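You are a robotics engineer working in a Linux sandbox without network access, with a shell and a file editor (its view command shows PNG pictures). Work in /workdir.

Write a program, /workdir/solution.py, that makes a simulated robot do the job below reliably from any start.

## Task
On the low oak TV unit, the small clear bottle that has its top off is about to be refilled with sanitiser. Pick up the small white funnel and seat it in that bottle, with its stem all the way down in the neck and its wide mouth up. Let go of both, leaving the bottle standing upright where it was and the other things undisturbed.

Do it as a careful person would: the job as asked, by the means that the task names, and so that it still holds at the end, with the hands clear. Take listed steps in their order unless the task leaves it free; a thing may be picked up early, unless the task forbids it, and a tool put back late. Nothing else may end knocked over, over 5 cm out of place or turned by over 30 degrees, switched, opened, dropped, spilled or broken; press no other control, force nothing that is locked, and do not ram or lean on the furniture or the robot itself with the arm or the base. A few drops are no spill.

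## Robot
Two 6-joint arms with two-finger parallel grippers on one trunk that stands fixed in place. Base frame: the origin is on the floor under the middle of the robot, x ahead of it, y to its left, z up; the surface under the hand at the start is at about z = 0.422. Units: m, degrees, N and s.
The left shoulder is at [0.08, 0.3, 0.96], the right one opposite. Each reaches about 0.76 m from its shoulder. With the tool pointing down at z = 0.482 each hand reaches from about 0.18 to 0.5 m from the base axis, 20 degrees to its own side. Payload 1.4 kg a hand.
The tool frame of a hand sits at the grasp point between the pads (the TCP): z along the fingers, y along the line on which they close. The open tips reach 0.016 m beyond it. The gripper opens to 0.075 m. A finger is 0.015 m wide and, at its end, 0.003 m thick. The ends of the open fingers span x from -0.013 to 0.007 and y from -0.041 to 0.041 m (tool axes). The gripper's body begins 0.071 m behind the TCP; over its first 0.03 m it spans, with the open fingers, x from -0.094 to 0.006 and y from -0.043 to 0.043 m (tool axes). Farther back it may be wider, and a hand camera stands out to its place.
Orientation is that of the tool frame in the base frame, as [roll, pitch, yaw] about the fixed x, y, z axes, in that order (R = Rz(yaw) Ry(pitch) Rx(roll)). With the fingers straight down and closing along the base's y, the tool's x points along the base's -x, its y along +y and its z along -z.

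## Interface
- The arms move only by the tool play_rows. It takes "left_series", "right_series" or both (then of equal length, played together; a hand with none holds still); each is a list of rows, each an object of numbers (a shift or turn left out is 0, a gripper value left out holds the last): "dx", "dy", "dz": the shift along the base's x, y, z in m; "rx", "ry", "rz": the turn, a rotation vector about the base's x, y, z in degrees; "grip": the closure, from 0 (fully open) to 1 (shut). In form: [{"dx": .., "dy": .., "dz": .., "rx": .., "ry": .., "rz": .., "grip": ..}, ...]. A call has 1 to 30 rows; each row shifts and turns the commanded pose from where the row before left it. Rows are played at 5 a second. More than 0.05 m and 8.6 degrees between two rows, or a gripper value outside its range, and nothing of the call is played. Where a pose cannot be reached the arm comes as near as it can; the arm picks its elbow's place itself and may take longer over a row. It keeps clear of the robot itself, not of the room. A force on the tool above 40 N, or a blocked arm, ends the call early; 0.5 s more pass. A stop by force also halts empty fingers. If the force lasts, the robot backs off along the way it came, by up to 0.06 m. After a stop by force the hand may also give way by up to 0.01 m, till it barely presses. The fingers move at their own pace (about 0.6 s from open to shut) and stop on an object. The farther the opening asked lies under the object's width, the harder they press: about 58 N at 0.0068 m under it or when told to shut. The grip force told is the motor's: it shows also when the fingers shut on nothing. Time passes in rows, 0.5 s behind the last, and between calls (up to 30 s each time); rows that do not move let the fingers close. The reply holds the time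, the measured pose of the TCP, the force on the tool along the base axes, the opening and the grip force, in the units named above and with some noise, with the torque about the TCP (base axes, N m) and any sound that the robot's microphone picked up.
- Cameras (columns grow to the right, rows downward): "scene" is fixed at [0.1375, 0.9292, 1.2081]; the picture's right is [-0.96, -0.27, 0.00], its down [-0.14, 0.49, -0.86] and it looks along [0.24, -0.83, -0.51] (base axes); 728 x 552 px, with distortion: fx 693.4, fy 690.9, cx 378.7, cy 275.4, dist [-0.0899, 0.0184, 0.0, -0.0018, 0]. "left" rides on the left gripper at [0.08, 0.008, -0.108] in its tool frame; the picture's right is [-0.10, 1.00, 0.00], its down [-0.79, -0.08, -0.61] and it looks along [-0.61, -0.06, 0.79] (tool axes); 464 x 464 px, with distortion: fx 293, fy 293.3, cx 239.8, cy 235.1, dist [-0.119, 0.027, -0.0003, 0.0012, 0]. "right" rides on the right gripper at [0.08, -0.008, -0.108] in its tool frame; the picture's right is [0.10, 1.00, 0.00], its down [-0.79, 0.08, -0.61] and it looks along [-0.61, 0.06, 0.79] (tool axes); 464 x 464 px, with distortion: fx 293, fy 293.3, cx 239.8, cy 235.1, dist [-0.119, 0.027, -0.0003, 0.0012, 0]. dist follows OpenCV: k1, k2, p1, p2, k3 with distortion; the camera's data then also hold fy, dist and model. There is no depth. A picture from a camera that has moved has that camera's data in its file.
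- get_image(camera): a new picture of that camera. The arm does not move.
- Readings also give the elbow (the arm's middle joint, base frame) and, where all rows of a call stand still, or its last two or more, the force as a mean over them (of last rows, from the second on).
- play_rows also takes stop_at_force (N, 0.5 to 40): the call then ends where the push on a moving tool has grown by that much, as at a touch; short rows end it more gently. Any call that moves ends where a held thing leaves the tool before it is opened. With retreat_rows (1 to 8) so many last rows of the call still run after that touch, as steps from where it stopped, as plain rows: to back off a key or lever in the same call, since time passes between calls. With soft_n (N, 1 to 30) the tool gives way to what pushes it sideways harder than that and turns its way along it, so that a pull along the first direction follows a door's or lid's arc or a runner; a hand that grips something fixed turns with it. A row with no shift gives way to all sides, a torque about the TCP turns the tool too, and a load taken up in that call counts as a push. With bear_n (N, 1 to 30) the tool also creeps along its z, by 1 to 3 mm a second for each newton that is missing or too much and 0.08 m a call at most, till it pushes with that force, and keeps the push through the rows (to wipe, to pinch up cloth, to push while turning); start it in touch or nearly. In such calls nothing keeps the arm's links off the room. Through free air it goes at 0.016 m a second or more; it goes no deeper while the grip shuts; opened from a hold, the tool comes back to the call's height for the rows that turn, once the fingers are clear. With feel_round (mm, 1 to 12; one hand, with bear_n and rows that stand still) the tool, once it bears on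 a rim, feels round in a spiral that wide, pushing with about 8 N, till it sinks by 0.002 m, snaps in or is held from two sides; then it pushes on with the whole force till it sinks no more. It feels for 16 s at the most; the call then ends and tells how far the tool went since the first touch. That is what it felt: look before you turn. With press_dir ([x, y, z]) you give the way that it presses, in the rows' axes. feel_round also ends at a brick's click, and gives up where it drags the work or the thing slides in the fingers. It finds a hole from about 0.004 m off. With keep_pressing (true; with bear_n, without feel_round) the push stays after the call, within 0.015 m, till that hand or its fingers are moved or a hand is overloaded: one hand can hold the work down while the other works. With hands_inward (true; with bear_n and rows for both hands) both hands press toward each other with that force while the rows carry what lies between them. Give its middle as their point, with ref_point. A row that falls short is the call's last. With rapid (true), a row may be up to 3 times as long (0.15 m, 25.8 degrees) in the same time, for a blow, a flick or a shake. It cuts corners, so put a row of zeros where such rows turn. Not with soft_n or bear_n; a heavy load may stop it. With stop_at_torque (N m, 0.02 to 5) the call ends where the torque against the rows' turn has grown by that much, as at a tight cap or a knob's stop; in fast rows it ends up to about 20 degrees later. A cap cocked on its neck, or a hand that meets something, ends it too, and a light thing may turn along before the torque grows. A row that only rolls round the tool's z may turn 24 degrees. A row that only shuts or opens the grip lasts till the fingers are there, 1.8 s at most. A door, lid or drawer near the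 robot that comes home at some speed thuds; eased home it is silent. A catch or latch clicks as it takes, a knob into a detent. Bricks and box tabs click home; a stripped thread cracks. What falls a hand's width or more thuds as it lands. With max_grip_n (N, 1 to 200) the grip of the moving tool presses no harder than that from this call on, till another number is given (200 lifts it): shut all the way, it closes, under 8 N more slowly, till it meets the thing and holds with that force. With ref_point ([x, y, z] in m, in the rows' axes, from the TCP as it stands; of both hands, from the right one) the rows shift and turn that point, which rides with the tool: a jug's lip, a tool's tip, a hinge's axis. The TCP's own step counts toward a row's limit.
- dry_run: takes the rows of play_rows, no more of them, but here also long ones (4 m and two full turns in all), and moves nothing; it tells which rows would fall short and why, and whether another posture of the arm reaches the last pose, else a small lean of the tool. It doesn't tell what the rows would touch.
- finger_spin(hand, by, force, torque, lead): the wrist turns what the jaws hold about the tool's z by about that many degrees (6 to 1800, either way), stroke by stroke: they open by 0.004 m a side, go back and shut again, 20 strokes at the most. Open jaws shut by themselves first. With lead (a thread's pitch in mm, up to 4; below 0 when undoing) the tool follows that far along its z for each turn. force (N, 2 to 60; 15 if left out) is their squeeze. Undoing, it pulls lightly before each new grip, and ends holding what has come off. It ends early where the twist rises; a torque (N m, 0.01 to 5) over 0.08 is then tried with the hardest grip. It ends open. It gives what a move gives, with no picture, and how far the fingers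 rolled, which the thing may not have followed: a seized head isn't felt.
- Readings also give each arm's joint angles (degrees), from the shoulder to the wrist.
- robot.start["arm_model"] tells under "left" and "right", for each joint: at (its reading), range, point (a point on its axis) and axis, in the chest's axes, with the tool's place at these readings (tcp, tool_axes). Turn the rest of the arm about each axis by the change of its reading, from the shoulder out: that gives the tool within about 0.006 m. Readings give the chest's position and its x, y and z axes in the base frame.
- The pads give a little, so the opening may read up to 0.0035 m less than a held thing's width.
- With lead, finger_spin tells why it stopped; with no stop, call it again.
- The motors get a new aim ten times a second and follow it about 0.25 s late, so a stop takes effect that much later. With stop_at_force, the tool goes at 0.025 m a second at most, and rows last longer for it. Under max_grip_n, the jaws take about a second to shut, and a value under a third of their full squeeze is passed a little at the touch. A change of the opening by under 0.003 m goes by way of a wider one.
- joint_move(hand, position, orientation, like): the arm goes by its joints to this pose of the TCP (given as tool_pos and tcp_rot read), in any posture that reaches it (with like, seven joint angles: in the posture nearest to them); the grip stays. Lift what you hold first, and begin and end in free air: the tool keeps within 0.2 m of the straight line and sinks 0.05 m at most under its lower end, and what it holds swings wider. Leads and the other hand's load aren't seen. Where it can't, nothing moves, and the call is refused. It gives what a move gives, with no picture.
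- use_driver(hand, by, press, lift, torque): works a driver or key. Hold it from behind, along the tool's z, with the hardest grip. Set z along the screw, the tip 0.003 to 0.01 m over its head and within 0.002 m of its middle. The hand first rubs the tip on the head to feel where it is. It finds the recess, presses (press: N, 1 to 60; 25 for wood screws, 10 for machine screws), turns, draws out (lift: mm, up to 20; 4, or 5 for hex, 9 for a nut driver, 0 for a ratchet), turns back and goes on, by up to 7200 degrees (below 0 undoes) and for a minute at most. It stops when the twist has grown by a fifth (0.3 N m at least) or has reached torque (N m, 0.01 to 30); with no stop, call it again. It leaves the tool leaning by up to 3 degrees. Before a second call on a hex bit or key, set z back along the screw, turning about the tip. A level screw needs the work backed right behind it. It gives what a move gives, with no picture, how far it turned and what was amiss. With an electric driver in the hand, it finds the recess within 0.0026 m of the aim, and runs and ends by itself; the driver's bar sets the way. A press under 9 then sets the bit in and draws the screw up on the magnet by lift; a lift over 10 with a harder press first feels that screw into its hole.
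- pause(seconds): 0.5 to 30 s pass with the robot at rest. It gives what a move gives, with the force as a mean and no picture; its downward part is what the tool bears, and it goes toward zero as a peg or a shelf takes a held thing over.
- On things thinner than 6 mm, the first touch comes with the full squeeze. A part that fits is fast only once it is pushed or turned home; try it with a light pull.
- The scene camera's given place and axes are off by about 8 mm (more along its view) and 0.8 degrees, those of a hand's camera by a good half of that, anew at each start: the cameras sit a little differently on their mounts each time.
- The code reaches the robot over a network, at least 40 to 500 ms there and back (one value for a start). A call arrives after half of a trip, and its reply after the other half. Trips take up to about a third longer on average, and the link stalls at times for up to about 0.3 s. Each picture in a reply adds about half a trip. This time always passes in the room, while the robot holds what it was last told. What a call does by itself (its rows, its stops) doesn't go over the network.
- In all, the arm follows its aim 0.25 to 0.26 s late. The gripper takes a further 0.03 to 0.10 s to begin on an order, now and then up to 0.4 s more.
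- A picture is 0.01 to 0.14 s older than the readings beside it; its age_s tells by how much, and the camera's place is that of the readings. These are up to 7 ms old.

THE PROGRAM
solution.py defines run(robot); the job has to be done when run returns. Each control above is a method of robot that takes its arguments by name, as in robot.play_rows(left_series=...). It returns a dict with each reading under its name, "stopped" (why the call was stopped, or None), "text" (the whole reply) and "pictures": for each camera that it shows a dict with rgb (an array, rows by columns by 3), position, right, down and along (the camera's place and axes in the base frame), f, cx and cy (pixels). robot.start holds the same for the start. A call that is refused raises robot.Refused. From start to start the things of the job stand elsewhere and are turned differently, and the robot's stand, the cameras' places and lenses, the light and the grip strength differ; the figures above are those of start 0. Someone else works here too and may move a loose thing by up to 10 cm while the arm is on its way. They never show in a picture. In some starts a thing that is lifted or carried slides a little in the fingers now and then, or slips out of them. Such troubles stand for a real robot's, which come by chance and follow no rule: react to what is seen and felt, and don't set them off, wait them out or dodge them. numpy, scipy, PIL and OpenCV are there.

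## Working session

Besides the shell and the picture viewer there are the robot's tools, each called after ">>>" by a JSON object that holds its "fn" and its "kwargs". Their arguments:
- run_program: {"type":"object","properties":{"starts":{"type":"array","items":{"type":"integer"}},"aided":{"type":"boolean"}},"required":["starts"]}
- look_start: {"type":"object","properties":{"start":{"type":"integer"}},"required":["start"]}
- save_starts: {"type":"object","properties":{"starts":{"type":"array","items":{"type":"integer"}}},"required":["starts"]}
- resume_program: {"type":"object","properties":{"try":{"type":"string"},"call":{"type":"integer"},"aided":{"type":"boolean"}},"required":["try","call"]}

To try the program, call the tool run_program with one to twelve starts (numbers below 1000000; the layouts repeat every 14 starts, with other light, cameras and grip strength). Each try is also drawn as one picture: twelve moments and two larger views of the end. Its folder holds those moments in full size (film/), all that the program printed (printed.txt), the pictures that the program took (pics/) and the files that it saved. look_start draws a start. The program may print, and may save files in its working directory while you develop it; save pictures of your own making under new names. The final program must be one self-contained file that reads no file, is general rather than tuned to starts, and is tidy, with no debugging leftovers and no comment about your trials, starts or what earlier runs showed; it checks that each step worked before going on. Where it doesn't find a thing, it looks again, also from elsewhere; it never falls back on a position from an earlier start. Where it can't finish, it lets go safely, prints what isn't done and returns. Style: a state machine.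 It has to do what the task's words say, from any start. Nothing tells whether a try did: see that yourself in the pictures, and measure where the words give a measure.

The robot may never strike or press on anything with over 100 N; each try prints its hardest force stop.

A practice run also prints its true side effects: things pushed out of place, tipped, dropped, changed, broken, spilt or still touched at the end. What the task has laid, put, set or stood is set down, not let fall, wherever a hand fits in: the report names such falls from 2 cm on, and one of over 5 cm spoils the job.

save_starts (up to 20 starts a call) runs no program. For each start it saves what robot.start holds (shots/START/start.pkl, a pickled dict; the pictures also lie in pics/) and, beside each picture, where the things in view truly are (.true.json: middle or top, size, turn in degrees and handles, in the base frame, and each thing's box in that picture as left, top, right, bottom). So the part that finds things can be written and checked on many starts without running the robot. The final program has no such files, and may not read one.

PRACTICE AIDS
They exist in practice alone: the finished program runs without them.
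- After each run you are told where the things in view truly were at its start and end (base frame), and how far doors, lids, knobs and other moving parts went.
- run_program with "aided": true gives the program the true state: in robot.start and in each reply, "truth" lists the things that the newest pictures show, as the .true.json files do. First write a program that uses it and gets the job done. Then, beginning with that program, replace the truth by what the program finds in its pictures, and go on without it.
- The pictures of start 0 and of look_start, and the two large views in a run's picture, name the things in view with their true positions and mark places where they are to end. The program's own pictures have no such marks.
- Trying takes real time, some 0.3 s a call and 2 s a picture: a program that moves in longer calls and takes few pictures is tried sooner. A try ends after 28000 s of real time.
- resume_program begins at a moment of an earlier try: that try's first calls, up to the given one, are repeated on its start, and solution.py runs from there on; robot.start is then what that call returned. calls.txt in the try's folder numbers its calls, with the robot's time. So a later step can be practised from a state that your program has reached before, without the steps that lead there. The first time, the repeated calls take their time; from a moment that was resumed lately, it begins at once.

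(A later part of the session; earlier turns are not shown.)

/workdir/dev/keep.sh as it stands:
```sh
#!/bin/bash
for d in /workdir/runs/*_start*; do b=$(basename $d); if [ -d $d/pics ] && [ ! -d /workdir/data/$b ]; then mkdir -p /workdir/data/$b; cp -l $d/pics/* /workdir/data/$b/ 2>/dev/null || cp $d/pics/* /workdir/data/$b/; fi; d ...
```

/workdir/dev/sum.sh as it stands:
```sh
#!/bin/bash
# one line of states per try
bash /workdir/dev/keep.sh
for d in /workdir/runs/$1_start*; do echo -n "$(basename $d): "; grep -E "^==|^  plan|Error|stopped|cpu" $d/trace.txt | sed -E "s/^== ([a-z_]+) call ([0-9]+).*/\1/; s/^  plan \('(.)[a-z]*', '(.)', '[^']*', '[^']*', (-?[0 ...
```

>>> {"fn": "run_program", "kwargs": {"starts": [78,79,80,81,82,83,84,85,86,87,88,91], "aided": true}}

```text
start 78: the program ran to its end; ended at 152 s after 68 calls; force stops 0; side effects: none; picture: runs/036_start78/film.png
truly, at the start (base frame, m): small funnel middle [0.423, -0.023, 0.445], turned -144.0 degrees; small white-topped spray bottle middle [0.556, -0.091, 0.467], turned -59.0 degrees; large black pump head middle [0.373, -0.193, 0.654], slid to -0.0 (shut 0.0, open 0.014); large black pump top middle [0.37, -0.199, 0.531], turned 165.0 degrees; large black-topped pump bottle middle [0.37, -0.199, 0.52], turned 165.0 degrees; small pink pump middle [0.529, -0.04, 0.533], slid to -0.0 (shut 0.0, open 0.006); pink spray button middle [0.587, 0.022, 0.533], slid to -0.0 (shut 0.0, open 0.005); clear spray cover middle [0.587, 0.022, 0.529], turned -35.0 degrees; pink pump top middle [0.525, -0.037, 0.474], turned -41.0 degrees; pink spray top middle [0.587, 0.022, 0.475], turned -35.0 degrees; small pink-topped lotion bottle middle [0.525, -0.037, 0.467], turned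 -41.0 degrees; small pink-topped spray bottle middle [0.587, 0.022, 0.467], turned -35.0 degrees; white spray button middle [0.69, 0.056, 0.432], slid to -0.0 (shut 0.0, open 0.005); clear spray cover middle [0.693, 0.054, 0.432], turned -135.0 degrees; white spray top middle [0.73, 0.015, 0.436], turned -135.0 degrees
truly, at the end (base frame, m): small funnel middle [0.556, -0.091, 0.515], turned -81.0 degrees; small white-topped spray bottle middle [0.556, -0.091, 0.467], turned -59.0 degrees; large black pump head middle [0.373, -0.193, 0.654], slid to -0.0 (shut 0.0, open 0.014); large black pump top middle [0.37, -0.199, 0.531], turned 165.0 degrees; large black-topped pump bottle middle [0.37, -0.199, 0.52], turned 165.0 degrees; small pink pump middle [0.529, -0.04, 0.533], slid to -0.0 (shut 0.0, open 0.006)
truly, parts that move: large black pump head slides from 0 (shut) to 14 (open) mm: -0 at the start, -0 to -0 on the way, -0 at the end; small pink pump slides from 0 (shut) to 6 (open) mm: -0 at the start, -0 to -0 on the way, -0 at the end; pink spray button slides from 0 (shut) to 5 (open) mm: -0 at the start, -0 to -0 on the way, -0 at the end; white spray button slides from 0 (shut) to 5 (open) mm: -0 at the start, -0 to -0 on the way, -0 at the end
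Done: the funnel is seated in the bottle.

start 79: the program ran to its end; ended at 123 s after 59 calls; force stops 0; side effects: none; picture: runs/036_start79/film.png
truly, at the start (base frame, m): small funnel middle [0.56, 0.16, 0.445], turned -67.0 degrees; small white-topped spray bottle middle [0.477, 0.087, 0.467], turned 123.0 degrees; large black pump head middle [0.444, -0.123, 0.654], slid to -0.0 (shut 0.0, open 0.014); large black pump top middle [0.441, -0.128, 0.531], turned 165.0 degrees; large black-topped pump bottle middle [0.441, -0.128, 0.52], turned 165.0 degrees; small pink pump middle [0.6, 0.031, 0.533], slid to -0.0 (shut 0.0, open 0.006); pink pump top middle [0.596, 0.034, 0.474], turned -41.0 degrees; pink spray button middle [0.658, 0.092, 0.533], slid to -0.0 (shut 0.0, open 0.005); clear spray cover middle [0.658, 0.092, 0.529], turned -35.0 degrees
truly, at the end (base frame, m): small funnel middle [0.477, 0.087, 0.515], turned -44.0 degrees; small white-topped spray bottle middle [0.477, 0.087, 0.467], turned 123.0 degrees; large black pump head middle [0.444, -0.123, 0.654], slid to -0.0 (shut 0.0, open 0.014); large black pump top middle [0.441, -0.128, 0.531], turned 165.0 degrees; large black-topped pump bottle middle [0.441, -0.128, 0.52], turned 165.0 degrees
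truly, parts that move: large black pump head slides from 0 (shut) to 14 (open) mm: -0 at the start, -0 to -0 on the way, -0 at the end; small pink pump slides from 0 (shut) to 6 (open) mm: -0 at the start, -0 to -0 on the way, -0 at the end; pink spray button slides from 0 (shut) to 5 (open) mm: -0 at the start, -0 to -0 on the way, -0 at the end; white spray button slides from 0 (shut) to 5 (open) mm: -0 at the start, -0 to -0 on the way, -0 at the end
Done: the funnel is seated in the bottle.

start 80: the program ran to its end; ended at 216 s after 83 calls; force stops 0; side effects: none; picture: runs/036_start80/film.png
truly, at the start (base frame, m): small funnel middle [0.545, 0.07, 0.445], turned 173.0 degrees; small white-topped spray bottle middle [0.452, -0.163, 0.467], turned 140.0 degrees; large black pump head middle [0.409, -0.229, 0.654], slid to -0.0 (shut 0.0, open 0.014); large black pump top middle [0.405, -0.234, 0.531], turned 165.0 degrees; large black-topped pump bottle middle [0.405, -0.234, 0.52], turned 165.0 degrees; small pink pump middle [0.565, -0.075, 0.533], slid to -0.0 (shut 0.0, open 0.006); pink spray button middle [0.623, -0.014, 0.533], slid to -0.0 (shut 0.0, open 0.005); clear spray cover middle [0.623, -0.014, 0.529], turned -35.0 degrees; pink pump top middle [0.561, -0.072, 0.474], turned -41.0 degrees; pink spray top middle [0.623, -0.014, 0.475], turned -35.0 degrees; small pink-topped lotion bottle middle [0.561, -0.072, 0.467], turned -41.0 degrees; small pink-topped spray bottle middle [0.623, -0.014, 0.467], turned -35.0 degrees
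truly, at the end (base frame, m): small funnel middle [0.452, -0.163, 0.515], turned 167.0 degrees; small white-topped spray bottle middle [0.452, -0.163, 0.467], turned 140.0 degrees; large black pump head middle [0.409, -0.229, 0.654], slid to -0.0 (shut 0.0, open 0.014); large black pump top middle [0.405, -0.234, 0.531], turned 165.0 degrees; large black-topped pump bottle middle [0.405, -0.234, 0.52], turned 165.0 degrees; small pink pump middle [0.565, -0.075, 0.533], slid to -0.0 (shut 0.0, open 0.006)
truly, parts that move: large black pump head slides from 0 (shut) to 14 (open) mm: -0 at the start, -0 to -0 on the way, -0 at the end; small pink pump slides from 0 (shut) to 6 (open) mm: -0 at the start, -0 to -0 on the way, -0 at the end; pink spray button slides from 0 (shut) to 5 (open) mm: -0 at the start, -0 to -0 on the way, -0 at the end; white spray button slides from 0 (shut) to 5 (open) mm: -0 at the start, -0 to -0 on the way, -0 at the end
Done: the funnel is seated in the bottle.

start 81: the program ran to its end; ended at 414 s after 176 calls; force stops 0; side effects: none; picture: runs/036_start81/film.png
truly, at the start (base frame, m): small funnel middle [0.426, 0.028, 0.445], turned -70.0 degrees; small white-topped spray bottle middle [0.626, -0.129, 0.467], turned -176.0 degrees; large black pump head middle [0.409, -0.158, 0.654], slid to -0.0 (shut 0.0, open 0.014); large black pump top middle [0.405, -0.163, 0.531], turned 165.0 degrees; small pink pump middle [0.565, -0.005, 0.533], slid to -0.0 (shut 0.0, open 0.006); pink spray button middle [0.623, 0.057, 0.533], slid to -0.0 (shut 0.0, open 0.005); clear spray cover middle [0.623, 0.057, 0.529], turned -35.0 degrees; large black-topped pump bottle middle [0.405, -0.163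, 0.52], turned 165.0 degrees; pink pump top middle [0.561, -0.001, 0.474], turned -41.0 degrees; pink spray top middle [0.623, 0.057, 0.475], turned -35.0 degrees; small pink-topped lotion bottle middle [0.561, -0.001, 0.467], turned -41.0 degrees; small pink-topped spray bottle middle [0.623, 0.057, 0.467], turned -35.0 degrees
truly, at the end (base frame, m): small funnel middle [0.626, -0.129, 0.515], turned -80.0 degrees; small white-topped spray bottle middle [0.625, -0.129, 0.467], turned -179.0 degrees; large black pump head middle [0.409, -0.158, 0.654], slid to -0.0 (shut 0.0, open 0.014); large black pump top middle [0.405, -0.163, 0.531], turned 165.0 degrees; large black-topped pump bottle middle [0.405, -0.163, 0.52], turned 165.0 degrees
truly, parts that move: large black pump head slides from 0 (shut) to 14 (open) mm: -0 at the start, -0 to -0 on the way, -0 at the end; small pink pump slides from 0 (shut) to 6 (open) mm: -0 at the start, -0 to -0 on the way, -0 at the end; pink spray button slides from 0 (shut) to 5 (open) mm: -0 at the start, -0 to -0 on the way, -0 at the end; white spray button slides from 0 (shut) to 5 (open) mm: -0 at the start, -0 to -0 on the way, -0 at the end
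Done: the funnel is seated in the bottle.

start 82: the program ran to its end; ended at 127 s after 65 calls; force stops 0; side effects: none; picture: runs/036_start82/film.png
truly, at the start (base frame, m): small funnel middle [0.412, 0.025, 0.445], turned 106.0 degrees; small white-topped spray bottle middle [0.33, -0.032, 0.467], turned -47.0 degrees; large black pump head middle [0.373, -0.193, 0.654], slid to -0.0 (shut 0.0, open 0.014); large black pump top middle [0.37, -0.199, 0.531], turned 165.0 degrees; large black-topped pump bottle middle [0.37, -0.199, 0.52], turned 165.0 degrees; small pink pump middle [0.529, -0.04, 0.533], slid to -0.0 (shut 0.0, open 0.006); pink spray button middle [0.587, 0.022, 0.533], slid to -0.0 (shut 0.0, open 0.005); clear spray cover middle [0.587, 0.022, 0.529], turned -35.0 degrees; pink pump top middle [0.525, -0.037, 0.474], turned -41.0 degrees; pink spray top middle [0.587, 0.022, 0.475], turned -35.0 degrees; small pink-topped lotion bottle middle [0.525, -0.037, 0.467], turned -41.0 degrees; small pink-topped spray bottle middle [0.587, 0.022, 0.467], turned -35.0 degrees
truly, at the end (base frame, m): small funnel middle [0.33, -0.032, 0.515], turned 151.0 degrees; small white-topped spray bottle middle [0.33, -0.032, 0.467], turned -47.0 degrees; large black pump head middle [0.373, -0.193, 0.654], slid to -0.0 (shut 0.0, open 0.014); large black pump top middle [0.37, -0.199, 0.531], turned 165.0 degrees; large black-topped pump bottle middle [0.37, -0.199, 0.52], turned 165.0 degrees; small pink pump middle [0.529, -0.04, 0.533], slid to -0.0 (shut 0.0, open 0.006)
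truly, parts that move: large black pump head slides from 0 (shut) to 14 (open) mm: -0 at the start, -0 to -0 on the way, -0 at the end; small pink pump slides from 0 (shut) to 6 (open) mm: -0 at the start, -0 to -0 on the way, -0 at the end; pink spray button slides from 0 (shut) to 5 (open) mm: -0 at the start, -0 to -0 on the way, -0 at the end; white spray button slides from 0 (shut) to 5 (open) mm: -0 at the start, -0 to -0 on the way, -0 at the end
Done: the funnel is seated in the bottle.

start 83: the program ran to its end; ended at 516 s after 203 calls; force stops 0; side effects: none; picture: runs/036_start83/film.png
truly, at the start (base frame, m): small funnel middle [0.504, 0.022, 0.445], turned 142.0 degrees; small white-topped spray bottle middle [0.639, -0.097, 0.467], turned -24.0 degrees; large black pump head middle [0.444, -0.193, 0.654], slid to -0.0 (shut 0.0, open 0.014); large black pump top middle [0.441, -0.199, 0.531], turned 165.0 degrees; large black-topped pump bottle middle [0.441, -0.199, 0.52], turned 165.0 degrees; small pink pump middle [0.6, -0.04, 0.533], slid to -0.0 (shut 0.0, open 0.006); pink pump top middle [0.596, -0.037, 0.474], turned -41.0 degrees; pink spray button middle [0.658, 0.022, 0.533], slid to -0.0 (shut 0.0, open 0.005); clear spray cover middle [0.658, 0.022, 0.529], turned -35.0 degrees; pink spray top middle [0.658, 0.022, 0.475], turned -35.0 degrees; small pink-topped lotion bottle middle [0.596, -0.037, 0.467], turned -41.0 degrees; small pink-topped spray bottle middle [0.658, 0.022, 0.467], turned -35.0 degrees
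truly, at the end (base frame, m): small funnel middle [0.64, -0.097, 0.515], turned 124.0 degrees; small white-topped spray bottle middle [0.639, -0.097, 0.467], turned -25.0 degrees; large black pump head middle [0.444, -0.193, 0.654], slid to -0.0 (shut 0.0, open 0.014); large black pump top middle [0.441, -0.199, 0.531], turned 165.0 degrees; large black-topped pump bottle middle [0.441, -0.199, 0.52], turned 165.0 degrees
truly, parts that move: large black pump head slides from 0 (shut) to 14 (open) mm: -0 at the start, -0 to -0 on the way, -0 at the end; small pink pump slides from 0 (shut) to 6 (open) mm: -0 at the start, -0 to -0 on the way, -0 at the end; pink spray button slides from 0 (shut) to 5 (open) mm: -0 at the start, -0 to -0 on the way, -0 at the end; white spray button slides from 0 (shut) to 5 (open) mm: -0 at the start, -0 to -0 on the way, -0 at the end
Done: the funnel is seated in the bottle.

start 84: the program ran to its end; ended at 140 s after 60 calls; force stops 0; side effects: none; picture: runs/036_start84/film.png
truly, at the start (base frame, m): small funnel middle [0.536, 0.137, 0.445], turned -7.0 degrees; small white-topped spray bottle middle [0.486, -0.017, 0.467], turned -60.0 degrees; large black pump head middle [0.409, -0.158, 0.654], slid to -0.0 (shut 0.0, open 0.014); large black pump top middle [0.405, -0.163, 0.531], turned 165.0 degrees; large black-topped pump bottle middle [0.405, -0.163, 0.52], turned 165.0 degrees; small pink pump middle [0.565, -0.005, 0.533], slid to -0.0 (shut 0.0, open 0.006); pink pump top middle [0.561, -0.001, 0.474], turned -41.0 degrees; pink spray button middle [0.623, 0.057, 0.533], slid to -0.0 (shut 0.0, open 0.005); clear spray cover middle [0.623, 0.057, 0.529], turned -35.0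 degrees; small pink-topped lotion bottle middle [0.561, -0.001, 0.467], turned -41.0 degrees; pink spray top middle [0.623, 0.057, 0.475], turned -35.0 degrees; small pink-topped spray bottle middle [0.623, 0.057, 0.467], turned -35.0 degrees
truly, at the end (base frame, m): small funnel middle [0.486, -0.017, 0.515], turned -16.0 degrees; small white-topped spray bottle middle [0.486, -0.017, 0.467], turned -60.0 degrees; large black pump head middle [0.409, -0.158, 0.654], slid to -0.0 (shut 0.0, open 0.014); large black pump top middle [0.405, -0.163, 0.531], turned 165.0 degrees; large black-topped pump bottle middle [0.405, -0.163, 0.52], turned 165.0 degrees
truly, parts that move: large black pump head slides from 0 (shut) to 14 (open) mm: -0 at the start, -0 to -0 on the way, -0 at the end; small pink pump slides from 0 (shut) to 6 (open) mm: -0 at the start, -0 to -0 on the way, -0 at the end; pink spray button slides from 0 (shut) to 5 (open) mm: -0 at the start, -0 to -0 on the way, -0 at the end; white spray button slides from 0 (shut) to 5 (open) mm: -0 at the start, -0 to -0 on the way, -0 at the end
Done: the funnel is seated in the bottle.

start 85: the program ran to its end; ended at 307 s after 122 calls; force stops 0; side effects: none; picture: runs/036_start85/film.png
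truly, at the start (base frame, m): small funnel middle [0.474, 0.052, 0.445], turned 33.0 degrees; small white-topped spray bottle middle [0.354, -0.067, 0.467], turned 18.0 degrees; large black pump head middle [0.409, -0.158, 0.654], slid to -0.0 (shut 0.0, open 0.014); large black pump top middle [0.405, -0.163, 0.531], turned 165.0 degrees; large black-topped pump bottle middle [0.405, -0.163, 0.52], turned 165.0 degrees; small pink pump middle [0.565, -0.005, 0.533], slid to -0.0 (shut 0.0, open 0.006); pink pump top middle [0.561, -0.001, 0.474], turned -41.0 degrees; pink spray button middle [0.623, 0.057, 0.533], slid to -0.0 (shut 0.0, open 0.005); clear spray cover middle [0.623, 0.057, 0.529], turned -35.0 degrees; pink spray top middle [0.623, 0.057, 0.475], turned -35.0 degrees; small pink-topped lotion bottle middle [0.561, -0.001, 0.467], turned -41.0 degrees; small pink-topped spray bottle middle [0.623, 0.057, 0.467], turned -35.0 degrees
truly, at the end (base frame, m): small funnel middle [0.354, -0.067, 0.515], turned 29.0 degrees; small white-topped spray bottle middle [0.354, -0.067, 0.467], turned 18.0 degrees; large black pump head middle [0.409, -0.158, 0.654], slid to -0.0 (shut 0.0, open 0.014); large black pump top middle [0.405, -0.163, 0.531], turned 165.0 degrees; large black-topped pump bottle middle [0.405, -0.163, 0.52], turned 165.0 degrees
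truly, parts that move: large black pump head slides from 0 (shut) to 14 (open) mm: -0 at the start, -0 to -0 on the way, -0 at the end; small pink pump slides from 0 (shut) to 6 (open) mm: -0 at the start, -0 to -0 on the way, -0 at the end; pink spray button slides from 0 (shut) to 5 (open) mm: -0 at the start, -0 to -0 on the way, -0 at the end; white spray button slides from 0 (shut) to 5 (open) mm: -0 at the start, -0 to -0 on the way, -0 at the end
Done: the funnel is seated in the bottle.

start 86: the program ran to its end; ended at 424 s after 111 calls; force stops 0; side effects: funnel tipped; picture: runs/036_start86/film.png
truly, at the start (base frame, m): small funnel middle [0.53, 0.112, 0.445], turned 147.0 degrees; small white-topped spray bottle middle [0.621, -0.085, 0.467], turned 98.0 degrees; large black pump head middle [0.409, -0.158, 0.654], slid to -0.0 (shut 0.0, open 0.014); large black pump top middle [0.405, -0.163, 0.531], turned 165.0 degrees; large black-topped pump bottle middle [0.405, -0.163, 0.52], turned 165.0 degrees; small pink pump middle [0.565, -0.005, 0.533], slid to -0.0 (shut 0.0, open 0.006); pink spray button middle [0.623, 0.057, 0.533], slid to -0.0 (shut 0.0, open 0.005); clear spray cover middle [0.623, 0.057, 0.529], turned -35.0 degrees; pink pump top middle [0.561, -0.001, 0.474], turned -41.0 degrees; pink spray top middle [0.623, 0.057, 0.475], turned -35.0 degrees; small pink-topped lotion bottle middle [0.561, -0.001, 0.467], turned -41.0 degrees; small pink-topped spray bottle middle [0.623, 0.057, 0.467], turned -35.0 degrees
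truly, at the end (base frame, m): small funnel middle [0.625, 0.123, 0.435], turned 117.0 degrees; small white-topped spray bottle middle [0.621, -0.085, 0.467], turned 98.0 degrees; large black pump head middle [0.409, -0.158, 0.654], slid to -0.0 (shut 0.0, open 0.014); large black pump top middle [0.405, -0.163, 0.531], turned 165.0 degrees; large black-topped pump bottle middle [0.405, -0.163, 0.52], turned 165.0 degrees
truly, parts that move: large black pump head slides from 0 (shut) to 14 (open) mm: -0 at the start, -0 to -0 on the way, -0 at the end; small pink pump slides from 0 (shut) to 6 (open) mm: -0 at the start, -0 to -0 on the way, -0 at the end; pink spray button slides from 0 (shut) to 5 (open) mm: -0 at the start, -0 to -0 on the way, -0 at the end; white spray button slides from 0 (shut) to 5 (open) mm: -0 at the start, -0 to -0 on the way, -0 at the end
Not done: the funnel is not seated in the bottle, as no hand can take it there.

start 87: the program ran to its end; ended at 167 s after 65 calls; force stops 0; side effects: none; picture: runs/036_start87/film.png
truly, at the start (base frame, m): small funnel middle [0.511, -0.025, 0.445], turned -47.0 degrees; small white-topped spray bottle middle [0.435, 0.063, 0.467], turned -90.0 degrees; large black pump head middle [0.409, -0.158, 0.654], slid to -0.0 (shut 0.0, open 0.014); large black pump top middle [0.405, -0.163, 0.531], turned 165.0 degrees; large black-topped pump bottle middle [0.405, -0.163, 0.52], turned 165.0 degrees; small pink pump middle [0.565, -0.005, 0.533], slid to -0.0 (shut 0.0, open 0.006); pink pump top middle [0.561, -0.001, 0.474], turned -41.0 degrees; pink spray button middle [0.623, 0.057, 0.533], slid to -0.0 (shut 0.0, open 0.005); clear spray cover middle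 [0.623, 0.057, 0.529], turned -35.0 degrees; small pink-topped lotion bottle middle [0.561, -0.001, 0.467], turned -41.0 degrees; pink spray top middle [0.623, 0.057, 0.475], turned -35.0 degrees; small pink-topped spray bottle middle [0.623, 0.057, 0.467], turned -35.0 degrees
truly, at the end (base frame, m): small funnel middle [0.435, 0.063, 0.515], turned 9.0 degrees; small white-topped spray bottle middle [0.435, 0.063, 0.467], turned -90.0 degrees; large black pump head middle [0.409, -0.158, 0.654], slid to -0.0 (shut 0.0, open 0.014); large black pump top middle [0.405, -0.163, 0.531], turned 165.0 degrees; large black-topped pump bottle middle [0.405, -0.163, 0.52], turned 165.0 degrees
truly, parts that move: large black pump head slides from 0 (shut) to 14 (open) mm: -0 at the start, -0 to -0 on the way, -0 at the end; small pink pump slides from 0 (shut) to 6 (open) mm: -0 at the start, -0 to -0 on the way, -0 at the end; pink spray button slides from 0 (shut) to 5 (open) mm: -0 at the start, -0 to -0 on the way, -0 at the end; white spray button slides from 0 (shut) to 5 (open) mm: -0 at the start, -0 to -0 on the way, -0 at the end
Done: the funnel is seated in the bottle.

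start 88: the program ran to its end; ended at 211 s after 92 calls; force stops 0; side effects: none; picture: runs/036_start88/film.png
truly, at the start (base frame, m): small funnel middle [0.589, 0.19, 0.445], turned -132.0 degrees; small white-topped spray bottle middle [0.453, -0.035, 0.467], turned -133.0 degrees; large black pump head middle [0.409, -0.158, 0.654], slid to -0.0 (shut 0.0, open 0.014); large black pump top middle [0.405, -0.163, 0.531], turned 165.0 degrees; large black-topped pump bottle middle [0.405, -0.163, 0.52], turned 165.0 degrees; small pink pump middle [0.565, -0.005, 0.533], slid to -0.0 (shut 0.0, open 0.006); pink pump top middle [0.561, -0.001, 0.474], turned -41.0 degrees; small pink-topped lotion bottle middle [0.561, -0.001, 0.467], turned -41.0 degrees; pink spray button middle [0.623, 0.057, 0.533], slid to -0.0 (shut 0.0, open 0.005); clear spray cover middle [0.623, 0.057, 0.529], turned -35.0 degrees; pink spray top middle [0.623, 0.057, 0.475], turned -35.0 degrees; small pink-topped spray bottle middle [0.623, 0.057, 0.467], turned -35.0 degrees
truly, at the end (base frame, m): small funnel middle [0.453, -0.035, 0.515], turned -73.0 degrees; small white-topped spray bottle middle [0.453, -0.035, 0.467], turned -133.0 degrees; large black pump head middle [0.409, -0.158, 0.654], slid to -0.0 (shut 0.0, open 0.014); large black pump top middle [0.405, -0.163, 0.531], turned 165.0 degrees; large black-topped pump bottle middle [0.405, -0.163, 0.52], turned 165.0 degrees
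truly, parts that move: large black pump head slides from 0 (shut) to 14 (open) mm: -0 at the start, -0 to -0 on the way, -0 at the end; small pink pump slides from 0 (shut) to 6 (open) mm: -0 at the start, -0 to -0 on the way, -0 at the end; pink spray button slides from 0 (shut) to 5 (open) mm: -0 at the start, -0 to -0 on the way, -0 at the end; white spray button slides from 0 (shut) to 5 (open) mm: -0 at the start, -0 to -0 on the way, -0 at the end
Done: the funnel is seated in the bottle.

start 91: the program ran to its end; ended at 145 s after 58 calls; force stops 0; side effects: none; picture: runs/036_start91/film.png
truly, at the start (base frame, m): small funnel middle [0.602, 0.188, 0.445], turned -130.0 degrees; small white-topped spray bottle middle [0.499, 0.015, 0.467], turned -10.0 degrees; large black pump head middle [0.409, -0.158, 0.654], slid to -0.0 (shut 0.0, open 0.014); large black pump top middle [0.405, -0.163, 0.531], turned 165.0 degrees; large black-topped pump bottle middle [0.405, -0.163, 0.52], turned 165.0 degrees; small pink pump middle [0.565, -0.005, 0.533], slid to -0.0 (shut 0.0, open 0.006); pink pump top middle [0.561, -0.001, 0.474], turned -41.0 degrees; pink spray button middle [0.623, 0.057, 0.533], slid to -0.0 (shut 0.0, open 0.005); clear spray cover middle [0.623, 0.057, 0.529], turned -35.0 degrees; small pink-topped lotion bottle middle [0.561, -0.001, 0.467], turned -41.0 degrees; pink spray top middle [0.623, 0.057, 0.475], turned -35.0 degrees; small pink-topped spray bottle middle [0.623, 0.057, 0.467], turned -35.0 degrees
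truly, at the end (base frame, m): small funnel middle [0.498, 0.015, 0.515], turned -138.0 degrees; small white-topped spray bottle middle [0.498, 0.015, 0.467], turned -10.0 degrees; large black pump head middle [0.409, -0.158, 0.654], slid to -0.0 (shut 0.0, open 0.014); large black pump top middle [0.405, -0.163, 0.531], turned 165.0 degrees; large black-topped pump bottle middle [0.405, -0.163, 0.52], turned 165.0 degrees
truly, parts that move: large black pump head slides from 0 (shut) to 14 (open) mm: -0 at the start, -0 to -0 on the way, -0 at the end; small pink pump slides from 0 (shut) to 6 (open) mm: -0 at the start, -0 to -0 on the way, -0 at the end; pink spray button slides from 0 (shut) to 5 (open) mm: -0 at the start, -0 to -0 on the way, -0 at the end; white spray button slides from 0 (shut) to 5 (open) mm: -0 at the start, -0 to -0 on the way, -0 at the end
Done: the funnel is seated in the bottle.
```

```bash
cd /workdir; bash dev/sum.sh 036; grep -E "^==|plan|cost|stopped|shut|track F|find_near|grip|room" runs/036_start86/trace.txt | cut -c1-170 | grep -v "== survey\|== choose" | head -50
```

```text
036_start78: survey choose (rA38>538) approach reach (rA34>538) grip carry align enter insert check finish cpu 56 t=146
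036_start79: survey choose (lA42>538) approach reach (lA42>538) grip carry align enter insert check finish cpu 45 t=118
036_start80: survey choose (lB38>538) approach reach (lB38>538) recover survey choose (lE6>444) approach reach (lE6>444) grip choose (lE-4>538) carry align enter insert check finish cpu 98 t=210
036_start81: survey choose (rA46>538) approach reach (rA46>538) grip carry align enter withdraw align recover choose (rA59>444) carry set_down survey choose (rA54>538) approach reach (rA48>538) grip carry align enter withdraw enter withdraw enter withdraw recover choose (rA47>531) carry align enter insert check finish cpu 162 t=408
036_start82: survey choose (lA30>538) approach reach (lA30>538) grip carry align enter insert check finish cpu 47 t=121
036_start83: survey choose (rA42>538) approach reach (rA42>538) recover survey choose (lB18>469) approach reach (lB18>469) grip carry set_down survey choose (rA38>538) approach reach (rA38>538) grip carry align recover choose (rA34>469) carry set_down put_back survey choose (rB8>538) approach reach (rB8>538) grip carry align enter insert check finish cpu 231 t=510
036_start84: survey choose (lA34>538) approach reach (lA34>538) grip carry align enter insert check finish cpu 50 t=134
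036_start85: survey choose (lA42>538) approach reach (lA42>538) recover survey choose (lA96>444) approach reach (lA96>444) grip carry set_down survey choose (lB38>538) approach reach (lB28>538) grip carry align enter insert check finish cpu 145 t=296
036_start86: survey choose (lA38>469) approach reach (lA38>469) recover survey choose (none) survey choose (none) survey choose (lT17>444) approach reach (none) choose (none) survey choose (lT0>444) approach reach (none) choose (none) survey choose (lE29>444) approach reach (none) choose (none) give_up cpu 309 t=418
036_start87: survey choose (rA42>538) approach reach (rA42>538) grip carry align enter insert check finish cpu 77 t=153
036_start88: survey choose (lA42>538) approach reach (lA42>538) recover survey choose (lB8>538) approach reach (lB8>538) grip carry align enter insert check finish cpu 94 t=206
036_start91: survey choose (lA48>538) approach reach (lA46>538) grip carry align enter insert check finish cpu 55 t=139
  room F [524.6 115.6 469.5][0.0 0.0] B [614.7 -81.4 513.0][0.0 0.0] ['[619.4 60.8 546.0]', '[556.7 2.6 546.0]', '[405.3 -151.2 622.0]', '[405.3 -151.2 672.0]', '[658.6 9
  cost total 15.7 rest 15.7
  plan ('left', 'A', '[-3.2 0.0 2.6]', '[-61.6 0.0 -78.8]', 38, '[453.0 58.6 469.5][0.0 0.0]')
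== approach call 13 t=23 left [311.8 329.3 799.6] gap 75.0 held None
  #15 find_near F 0.92 [527.3 109.9 457.6][1.2 1.8] d[2.7 -5.7 -11.9]  TF[530, 112, 445] t0 TB[621, -85] t0
== reach call 15 t=58 left [495.3 132.0 548.7] gap 75.0 held None
  cost total 16.3 rest 16.2
  plan ('left', 'A', '[-3.2 0.0 2.6]', '[-61.6 0.0 -78.8]', 38, '[457.6 55.7 469.5][0.0 0.0]')
  #19 track F 0.93 [529.3 112.1 457.2][0.3 0.3] d[0.1 -0.5 -0.4]  TF[530, 112, 445] t0 TB[621, -85] t0
  #21 track F 0.12 [534.0 111.6 454.5][-2.0 0.0] d[4.2 -0.9 -2.8]  TF[625, 123, 435] t67 TB[621, -85] t0
== recover call 21 t=74 left [512.8 122.8 503.5] gap 61.2 held None
  room F [619.2 106.0 444.2]<yaw -105 tilt 67> B [620.0 -79.8 513.0][0.0 0.0] ['[624.2 61.0 546.0]', '[560.5 2.4 546.0]', '[400.3 -157.8 622.0]', '[400.3 -157.8 672.0]'] 
  plan None
  room F [632.5 105.8 444.2]<yaw -105 tilt 67> B [627.2 -82.8 513.0][0.0 0.0] ['[634.8 58.6 546.0]', '[569.7 2.5 546.0]', '[402.4 -152.0 622.0]', '[402.4 -152.0 672.0]'] 
  plan None
  room F [630.7 105.3 444.2]<yaw -105 tilt 67> B [630.4 -83.5 513.0][0.0 0.0] ['[569.5 0.2 546.0]', '[633.1 59.7 546.0]', '[402.5 -162.1 622.0]', '[402.5 -162.1 672.0]'] 
  plan ('left', 'T', '[4.4 -17.5 27.1]', '[-14.2 -87.8 -45.8]', 17, '[574.3 125.8 444.2]<yaw -105 tilt 67>')
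== approach call 70 t=233 left [311.4 328.1 800.1] gap 75.1 held None
  #72 find_near F 0.88 [627.6 99.3 432.3]<yaw -105 tilt 66> d[-3.1 -6.0 -11.8]  TF[625, 123, 435] t67 TB[621, -85] t0
== reach call 72 t=268 left [569.5 119.6 538.9] gap 75.1 held None
  plan None
  plan None
  room F [630.3 104.9 444.2]<yaw -105 tilt 67> B [625.9 -83.8 513.0][0.0 0.0] ['[632.6 58.2 546.0]', '[567.7 0.9 546.0]', '[399.4 -157.5 622.0]', '[399.4 -157.5 672.0]'] 
  plan ('left', 'T', '[-1.9 -17.5 28.0]', '[-0.0 -87.8 -47.9]', 0, '[574.0 125.5 444.2]<yaw -105 tilt 67>')
== approach call 89 t=308 left [310.8 329.5 800.8] gap 75.1 held None
  #91 find_near F 0.86 [626.6 102.2 433.3]<yaw -105 tilt 67> d[-3.7 -2.8 -10.9]  TF[625, 123, 435] t67 TB[621, -85] t0
== reach call 91 t=343 left [567.6 116.3 534.8] gap 75.1 held None
  plan None
  plan None
  room F [630.3 105.8 444.2]<yaw -105 tilt 67> B [624.8 -83.3 513.0][0.0 0.0] ['[567.9 2.2 546.0]', '[631.5 59.2 546.0]', '[400.0 -155.8 622.0]', '[400.0 -155.8 672.0]', 
  cost total 42.2 rest 18.2
  plan ('left', 'E', '[6.4 -17.5 19.7]', '[-23.0 -87.8 -42.0]', 29, '[467.5 58.0 444.2]<yaw -150 tilt 67>')
== approach call 108 t=383 left [310.4 327.8 800.8] gap 75.1 held None
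  #110 find_near F 0.81 [628.0 100.3 431.0]<yaw -105 tilt 67> d[-2.2 -5.6 -13.2]  TF[625, 123, 435] t67 TB[621, -85] t0
== reach call 110 t=418 left [577.9 121.2 535.2] gap 75.1 held None
  plan None
  plan None
== give_up call 110 t=418 left [577.9 121.2 535.2] gap 75.1 held None
```

View /workdir/runs/036_start86/film.png

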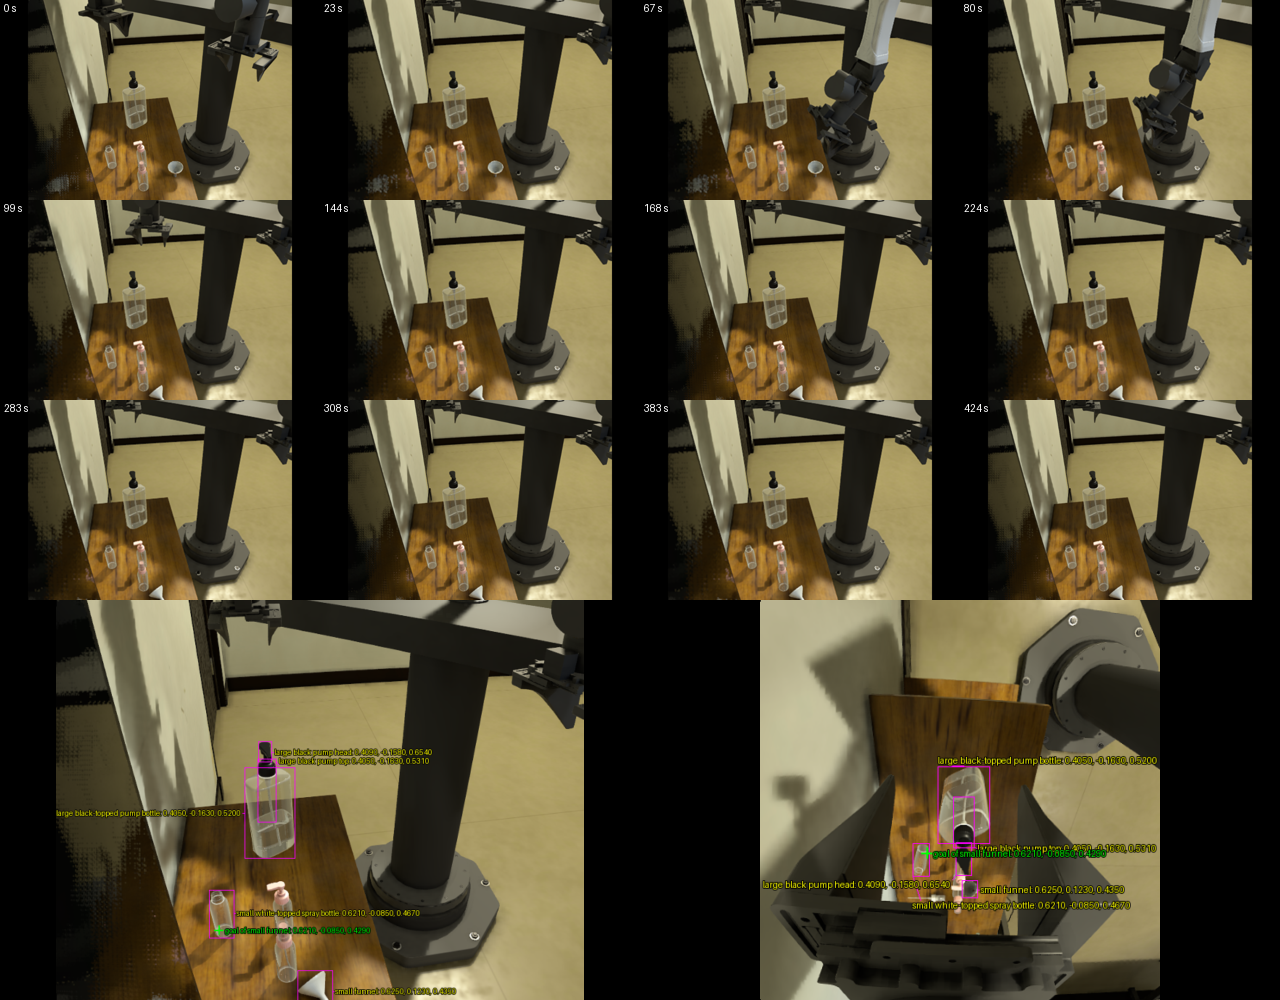

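```bash
cd /workdir; for s in 81 83; do echo "#### $s"; awk '/^== carry/{p=1} p' runs/036_start$s/trace.txt | grep -E "^==|plan|cost|stopped|neck|track B|find_near B|range" | sed -E 's/ TF.*TB/ TB/; s/miss \[[^]]*\]//' | cut -c1-150 | awk '/^== enter/{e=1;print;next} /^==/{e=0} !(e&&/track B/)' | head -75; done
```

```text
#### 81
== carry call 36 t=89 right [420.8 27.8 478.8] gap 44.9 held [-6.2 0.1 4.4]<yaw 180 tilt 133>
  #39 find_near B 0.80 [629.6 -130.4 508.5][-1.4 1.6] d[7.7 4.6 -4.5]  TB[626, -129] t0
  #39 track B 0.80 [629.6 -130.4 508.5][-1.4 1.6] d[0.0 -0.0 -0.0]  TB[626, -129] t0
== align call 39 t=102 right [581.0 -119.4 614.0] gap 45.4 held [-6.4 -0.1 4.8]<yaw -180 tilt 133>
  #41 track B 0.71 [628.3 -126.0 506.2][1.7 -0.4] d[1.3 1.5 -0.9]  TB[626, -129] t0
  neck depth -29.5  tilt 1.7
  #43 track B 0.80 [628.0 -125.4 506.6][0.3 -0.1] d[-0.2 0.7 0.5]  TB[626, -129] t0
  neck depth -13.3  tilt 1.7
== enter call 43 t=110 right [619.6 -123.2 566.1] gap 45.4 held [-6.4 -0.1 4.8]<yaw -180 tilt 133>
  neck depth -7.3  tilt 0.9
  neck depth -6.9  tilt 1.2
  neck depth -6.4  tilt 0.9
  neck depth -5.7  tilt 0.9
  neck depth -0.7  tilt 0.8
  neck depth 0.7  tilt 0.7
  neck depth 0.8  tilt 2.3
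  neck depth -0.9  tilt 2.5
  range error -1.6
== withdraw call 59 t=128 right [621.7 -123.6 550.1] gap 45.3 held [-1.3 -0.1 -3.2]<yaw -178 tilt 136>
  #61 track B 0.89 [627.7 -121.9 507.7][0.2 0.7] d[-2.1 3.7 2.1]  TB[625, -128] t1
  neck depth -4.6  tilt 14.2
== align call 61 t=136 right [617.1 -124.6 556.1] gap 45.3 held [-7.0 0.1 4.7]<yaw -179 tilt 121>
== recover call 61 t=136 right [617.1 -124.6 556.1] gap 45.3 held [-7.0 0.1 4.7]<yaw -179 tilt 121>
== choose call 64 t=149 right [595.0 -117.4 641.8] gap 45.0 held [-7.0 0.1 4.7]<yaw -179 tilt 121>
  cost total 29.6 rest 24.0
  plan ('right', 'A', '[-7.0 0.1 4.7]', '[-85.3 -2.1 -52.2]', 59, '[464.9 -19.8 444.2]<yaw 150 tilt 67>')
== carry call 64 t=149 right [595.0 -117.4 641.8] gap 45.0 held [-7.0 0.1 4.7]<yaw -179 tilt 121>
== set_down call 67 t=167 right [458.3 -26.9 533.2] gap 44.9 held [-6.3 0.0 2.5]<yaw -180 tilt 120>
== survey call 76 t=185 right [452.3 -24.6 520.7] gap 74.4 held None
== choose call 88 t=209 right [281.4 -298.2 800.8] gap 74.4 held None
  cost total 12.9 rest 0.0
  plan ('right', 'A', '[-1.4 0.0 8.4]', '[-80.9 0.0 -58.8]', 54, '[619.9 -133.0 538.5][0.0 0.0]')
== approach call 88 t=209 right [281.4 -298.2 800.8] gap 74.4 held None
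== reach call 91 t=247 right [445.7 -22.7 536.1] gap 74.4 held None
  cost total 11.2 rest 0.0
  plan ('right', 'A', '[-1.4 0.0 8.4]', '[-74.3 0.0 -66.9]', 48, '[624.3 -140.1 538.5][0.0 0.0]')
== grip call 101 t=260 right [461.9 -20.8 451.0] gap 61.4 held None
== carry call 108 t=271 right [459.3 -23.9 467.2] gap 44.6 held [1.1 0.0 6.8]<yaw -178 tilt 133>
  #111 find_near B 0.78 [624.3 -127.1 506.2][3.3 -0.7] d[-0.0 13.0 -6.8]  TB[625, -129] t0
  #111 track B 0.78 [624.3 -127.1 506.2][3.4 -0.7] d[0.0 -0.0 -0.0]  TB[625, -129] t0
== align call 111 t=284 right [587.3 -123.6 621.1] gap 44.6 held [0.8 0.2 7.2]<yaw -178 tilt 133>
  #113 track B 0.83 [630.8 -126.6 506.8][-0.3 0.1] d[-0.2 2.0 -1.8]  TB[625, -129] t0
  neck depth -30.2  tilt 0.9
  #115 track B 0.77 [630.2 -122.9 506.5][-0.5 0.2] d[-0.6 3.7 -0.3]  TB[625, -129] t0
  neck depth -13.7  tilt 0.6
== enter call 115 t=304 right [624.6 -123.2 572.8] gap 44.6 held [0.5 0.2 7.3]<yaw -178 tilt 132>
  neck depth -9.1  tilt 1.8
  neck depth -1.3  tilt 2.1
== withdraw call 119 t=309 right [623.9 -122.1 560.4] gap 44.6 held [0.6 0.3 7.1]<yaw -178 tilt 132>
  #121 track B 0.84 [629.7 -122.6 508.2][-1.8 0.5] d[-3.2 1.0 1.5]  TB[625, -129] t0
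  neck depth -6.7  tilt 3.1
== enter call 121 t=311 right [619.7 -123.0 567.4] gap 44.6 held [0.8 0.3 7.1]<yaw -178 tilt 132>
  neck depth -6.7  tilt 1.1
  neck depth -6.8  tilt 0.6
  neck depth -10.0  tilt 0.6
  neck depth -11.3  tilt 1.4
  neck depth -3.0  tilt 1.3
  neck depth -8.8  tilt 1.3
  neck depth -9.9  tilt 0.9
  neck depth -0.8  tilt 1.0
  neck depth -0.1  tilt 1.1
== withdraw call 139 t=349 right [634.9 -122.5 557.0] gap 44.5 held [0.4 0.3 7.2]<yaw -177 tilt 132>
  #141 track B 0.78 [633.7 -121.1 506.0][-1.7 0.4] d[-3.1 2.7 1.4]  TB[625, -129] t0
  neck depth -8.0  tilt 1.8
== enter call 141 t=350 right [631.1 -122.5 566.5] gap 44.5 held [0.4 0.2 7.1]<yaw -177 tilt 132>
  neck depth -33.3  tilt 7.0
== withdraw call 143 t=353 right [654.6 -106.7 590.7] gap 44.6 held [-0.3 0.1 6.5]<yaw -174 tilt 132>
  #145 track B 0.15 [641.5 -112.1 525.0][4.7 5.8] d[5.1 9.6 18.9]  TB[625, -129] t0
  neck depth -57.2  tilt 9.6
== recover call 145 t=362 right [664.0 -102.2 613.6] gap 44.6 held [-0.3 0.0 6.6]<yaw -174 tilt 133>
== choose call 148 t=370 right [630.4 -96.9 685.5] gap 44.3 held [-0.3 0.0 6.6]<yaw -174 tilt 133>
  cost total 6.7 rest 0.0
  plan ('right', 'A', '[-0.3 0.0 6.6]', '[-73.3 -8.0 -67.6]', 47, '[636.4 -121.6 531.6][0.0 0.0]')
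== carry call 148 t=370 right [630.4 -96.9 685.5] gap 44.3 held [-0.3 0.0 6.6]<yaw -174 tilt 133>
  #150 find_near B 0.98 [626.0 -123.4 500.6][1.7 -1.5] d[-10.4 -1.7 -5.5]  TB[625, -129] t0
#### 83
== carry call 62 t=173 left [418.9 -27.3 496.0] gap 4.7 held [0.6 19.7 15.3]<yaw 120 tilt 149>
== set_down call 65 t=187 left [428.5 -1.8 554.3] gap 4.7 held [0.2 19.9 16.2]<yaw 120 tilt 149>
== survey call 74 t=202 left [419.8 -2.4 557.4] gap 74.9 held None
== choose call 85 t=223 left [312.3 330.7 798.9] gap 74.9 held None
  cost total 7.8 rest 0.0
  plan ('right', 'A', '[-3.2 0.0 2.6]', '[-61.6 0.0 -78.8]', 38, '[627.7 -93.2 538.5][0.0 0.0]')
== approach call 86 t=254 right [281.4 -299.8 800.2] gap 75.0 held None
== reach call 88 t=259 right [442.9 -2.5 550.0] gap 75.0 held None
  cost total 7.8 rest 0.0
  plan ('right', 'A', '[-3.2 0.0 2.6]', '[-61.6 0.0 -78.8]', 38, '[626.8 -90.3 538.5][0.0 0.0]')
== grip call 98 t=272 right [464.6 15.9 473.6] gap 61.2 held None
== carry call 110 t=287 right [465.8 18.1 494.2] gap 46.7 held [-4.3 -0.2 2.8]<yaw 179 tilt 143>
  #113 find_near B 0.92 [638.2 -99.2 516.2][0.3 2.6] d[11.4 -8.9 3.2]  TB[639, -97] t0
  #113 track B 0.93 [638.2 -99.2 516.2][0.3 2.6] d[0.0 0.0 -0.0]  TB[639, -97] t0
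== align call 113 t=301 right [604.7 -113.3 618.2] gap 46.4 held [-5.3 -0.4 1.0]<yaw 170 tilt 146>
== recover call 113 t=301 right [604.7 -113.3 618.2] gap 46.4 held [-5.3 -0.4 1.0]<yaw 170 tilt 146>
== choose call 114 t=304 right [604.9 -113.0 618.3] gap 46.4 held [-5.3 -0.4 1.0]<yaw 170 tilt 146>
  cost total 17.0 rest 16.9
  plan ('right', 'A', '[-5.3 -0.4 1.0]', '[-54.9 10.1 -83.0]', 34, '[475.3 20.3 469.5][0.0 0.0]')
== carry call 114 t=304 right [604.9 -113.0 618.3] gap 46.4 held [-5.3 -0.4 1.0]<yaw 170 tilt 146>
== set_down call 117 t=318 right [447.1 12.5 548.1] gap 43.6 held [3.3 -0.1 1.9]<yaw 143 tilt 152>
== put_back call 118 t=327 right [447.4 12.8 548.2] gap 43.5 held [3.3 -0.1 1.9]<yaw 143 tilt 152>
== survey call 125 t=345 right [441.4 3.5 549.7] gap 74.9 held None
== choose call 136 t=366 right [280.8 -299.7 800.1] gap 74.9 held None
  cost total 9.5 rest 0.0
  plan ('right', 'B', '[-0.8 -21.4 16.3]', '[-12.4 -45.4 -88.2]', 8, '[626.9 -92.1 538.5][0.0 0.0]')
== approach call 136 t=366 right [280.8 -299.7 800.1] gap 74.9 held None
== reach call 138 t=403 right [402.6 -5.1 538.4] gap 74.9 held None
  cost total 11.3 rest 0.0
  plan ('right', 'B', '[-0.8 -21.4 16.3]', '[-12.4 -45.4 -88.2]', 8, '[629.2 -80.2 538.5][0.0 0.0]')
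== grip call 148 t=420 right [450.6 5.5 468.8] gap 22.6 held None
== carry call 173 t=448 right [449.5 5.3 489.5] gap 4.1 held [0.1 -19.6 13.9]<yaw -111 tilt 151>
  #176 find_near B 0.91 [643.8 -99.0 520.3][-3.3 2.1] d[14.7 -18.7 7.3]  TB[639, -97] t0
  #176 track B 0.91 [643.8 -99.0 520.3][-3.3 2.1] d[-0.0 -0.0 0.0]  TB[639, -97] t0
== align call 176 t=465 right [583.5 -84.4 624.3] gap 4.1 held [0.6 -19.9 13.0]<yaw -111 tilt 151>
  #178 track B 0.95 [638.5 -95.2 517.1][-0.3 0.0] d[0.8 -0.1 0.6]  TB[639, -97] t0
  neck depth -27.8  tilt 0.7
  #180 track B 0.95 [638.3 -94.8 517.0][-0.2 -0.0] d[-0.2 0.4 -0.1]  TB[639, -97] t0
  neck depth -13.7  tilt 0.4
== enter call 180 t=470 right [615.8 -91.8 580.2] gap 4.1 held [0.5 -20.0 13.4]<yaw -111 tilt 151>
  neck depth -6.7  tilt 1.3
  neck depth -2.5  tilt 0.5
  neck depth -1.6  tilt 0.4
  neck depth 2.0  tilt 0.1
  neck depth 2.9  tilt 0.2
  neck depth 4.1  tilt 0.3
== insert call 192 t=485 right [612.9 -94.1 562.0] gap 4.1 held [0.5 -20.0 13.4]<yaw -111 tilt 151>
  #194 track B 0.92 [641.6 -92.1 517.1][1.5 0.9] d[3.1 2.3 0.6]  TB[641, -97] t2
  neck depth 12.1  tilt 3.6
  #197 track B 0.95 [641.3 -91.0 516.8][1.4 1.2] d[0.2 1.7 -1.0]  TB[640, -96] t2
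  neck depth 20.3  tilt 4.1
== check call 201 t=510 right [583.6 -92.0 613.5] gap 74.6 held None
  #202 find_near B 0.89 [638.1 -92.7 516.7][-0.2 0.1] d[-2.9 -1.2 -0.8]  TB[639, -97] t0
  #202 track B 0.89 [638.0 -92.7 516.7][-0.2 0.0] d[-0.0 -0.0 0.1]  TB[639, -97] t0
== finish call 202 t=510 right [583.3 -91.4 613.4] gap 74.6 held None
```

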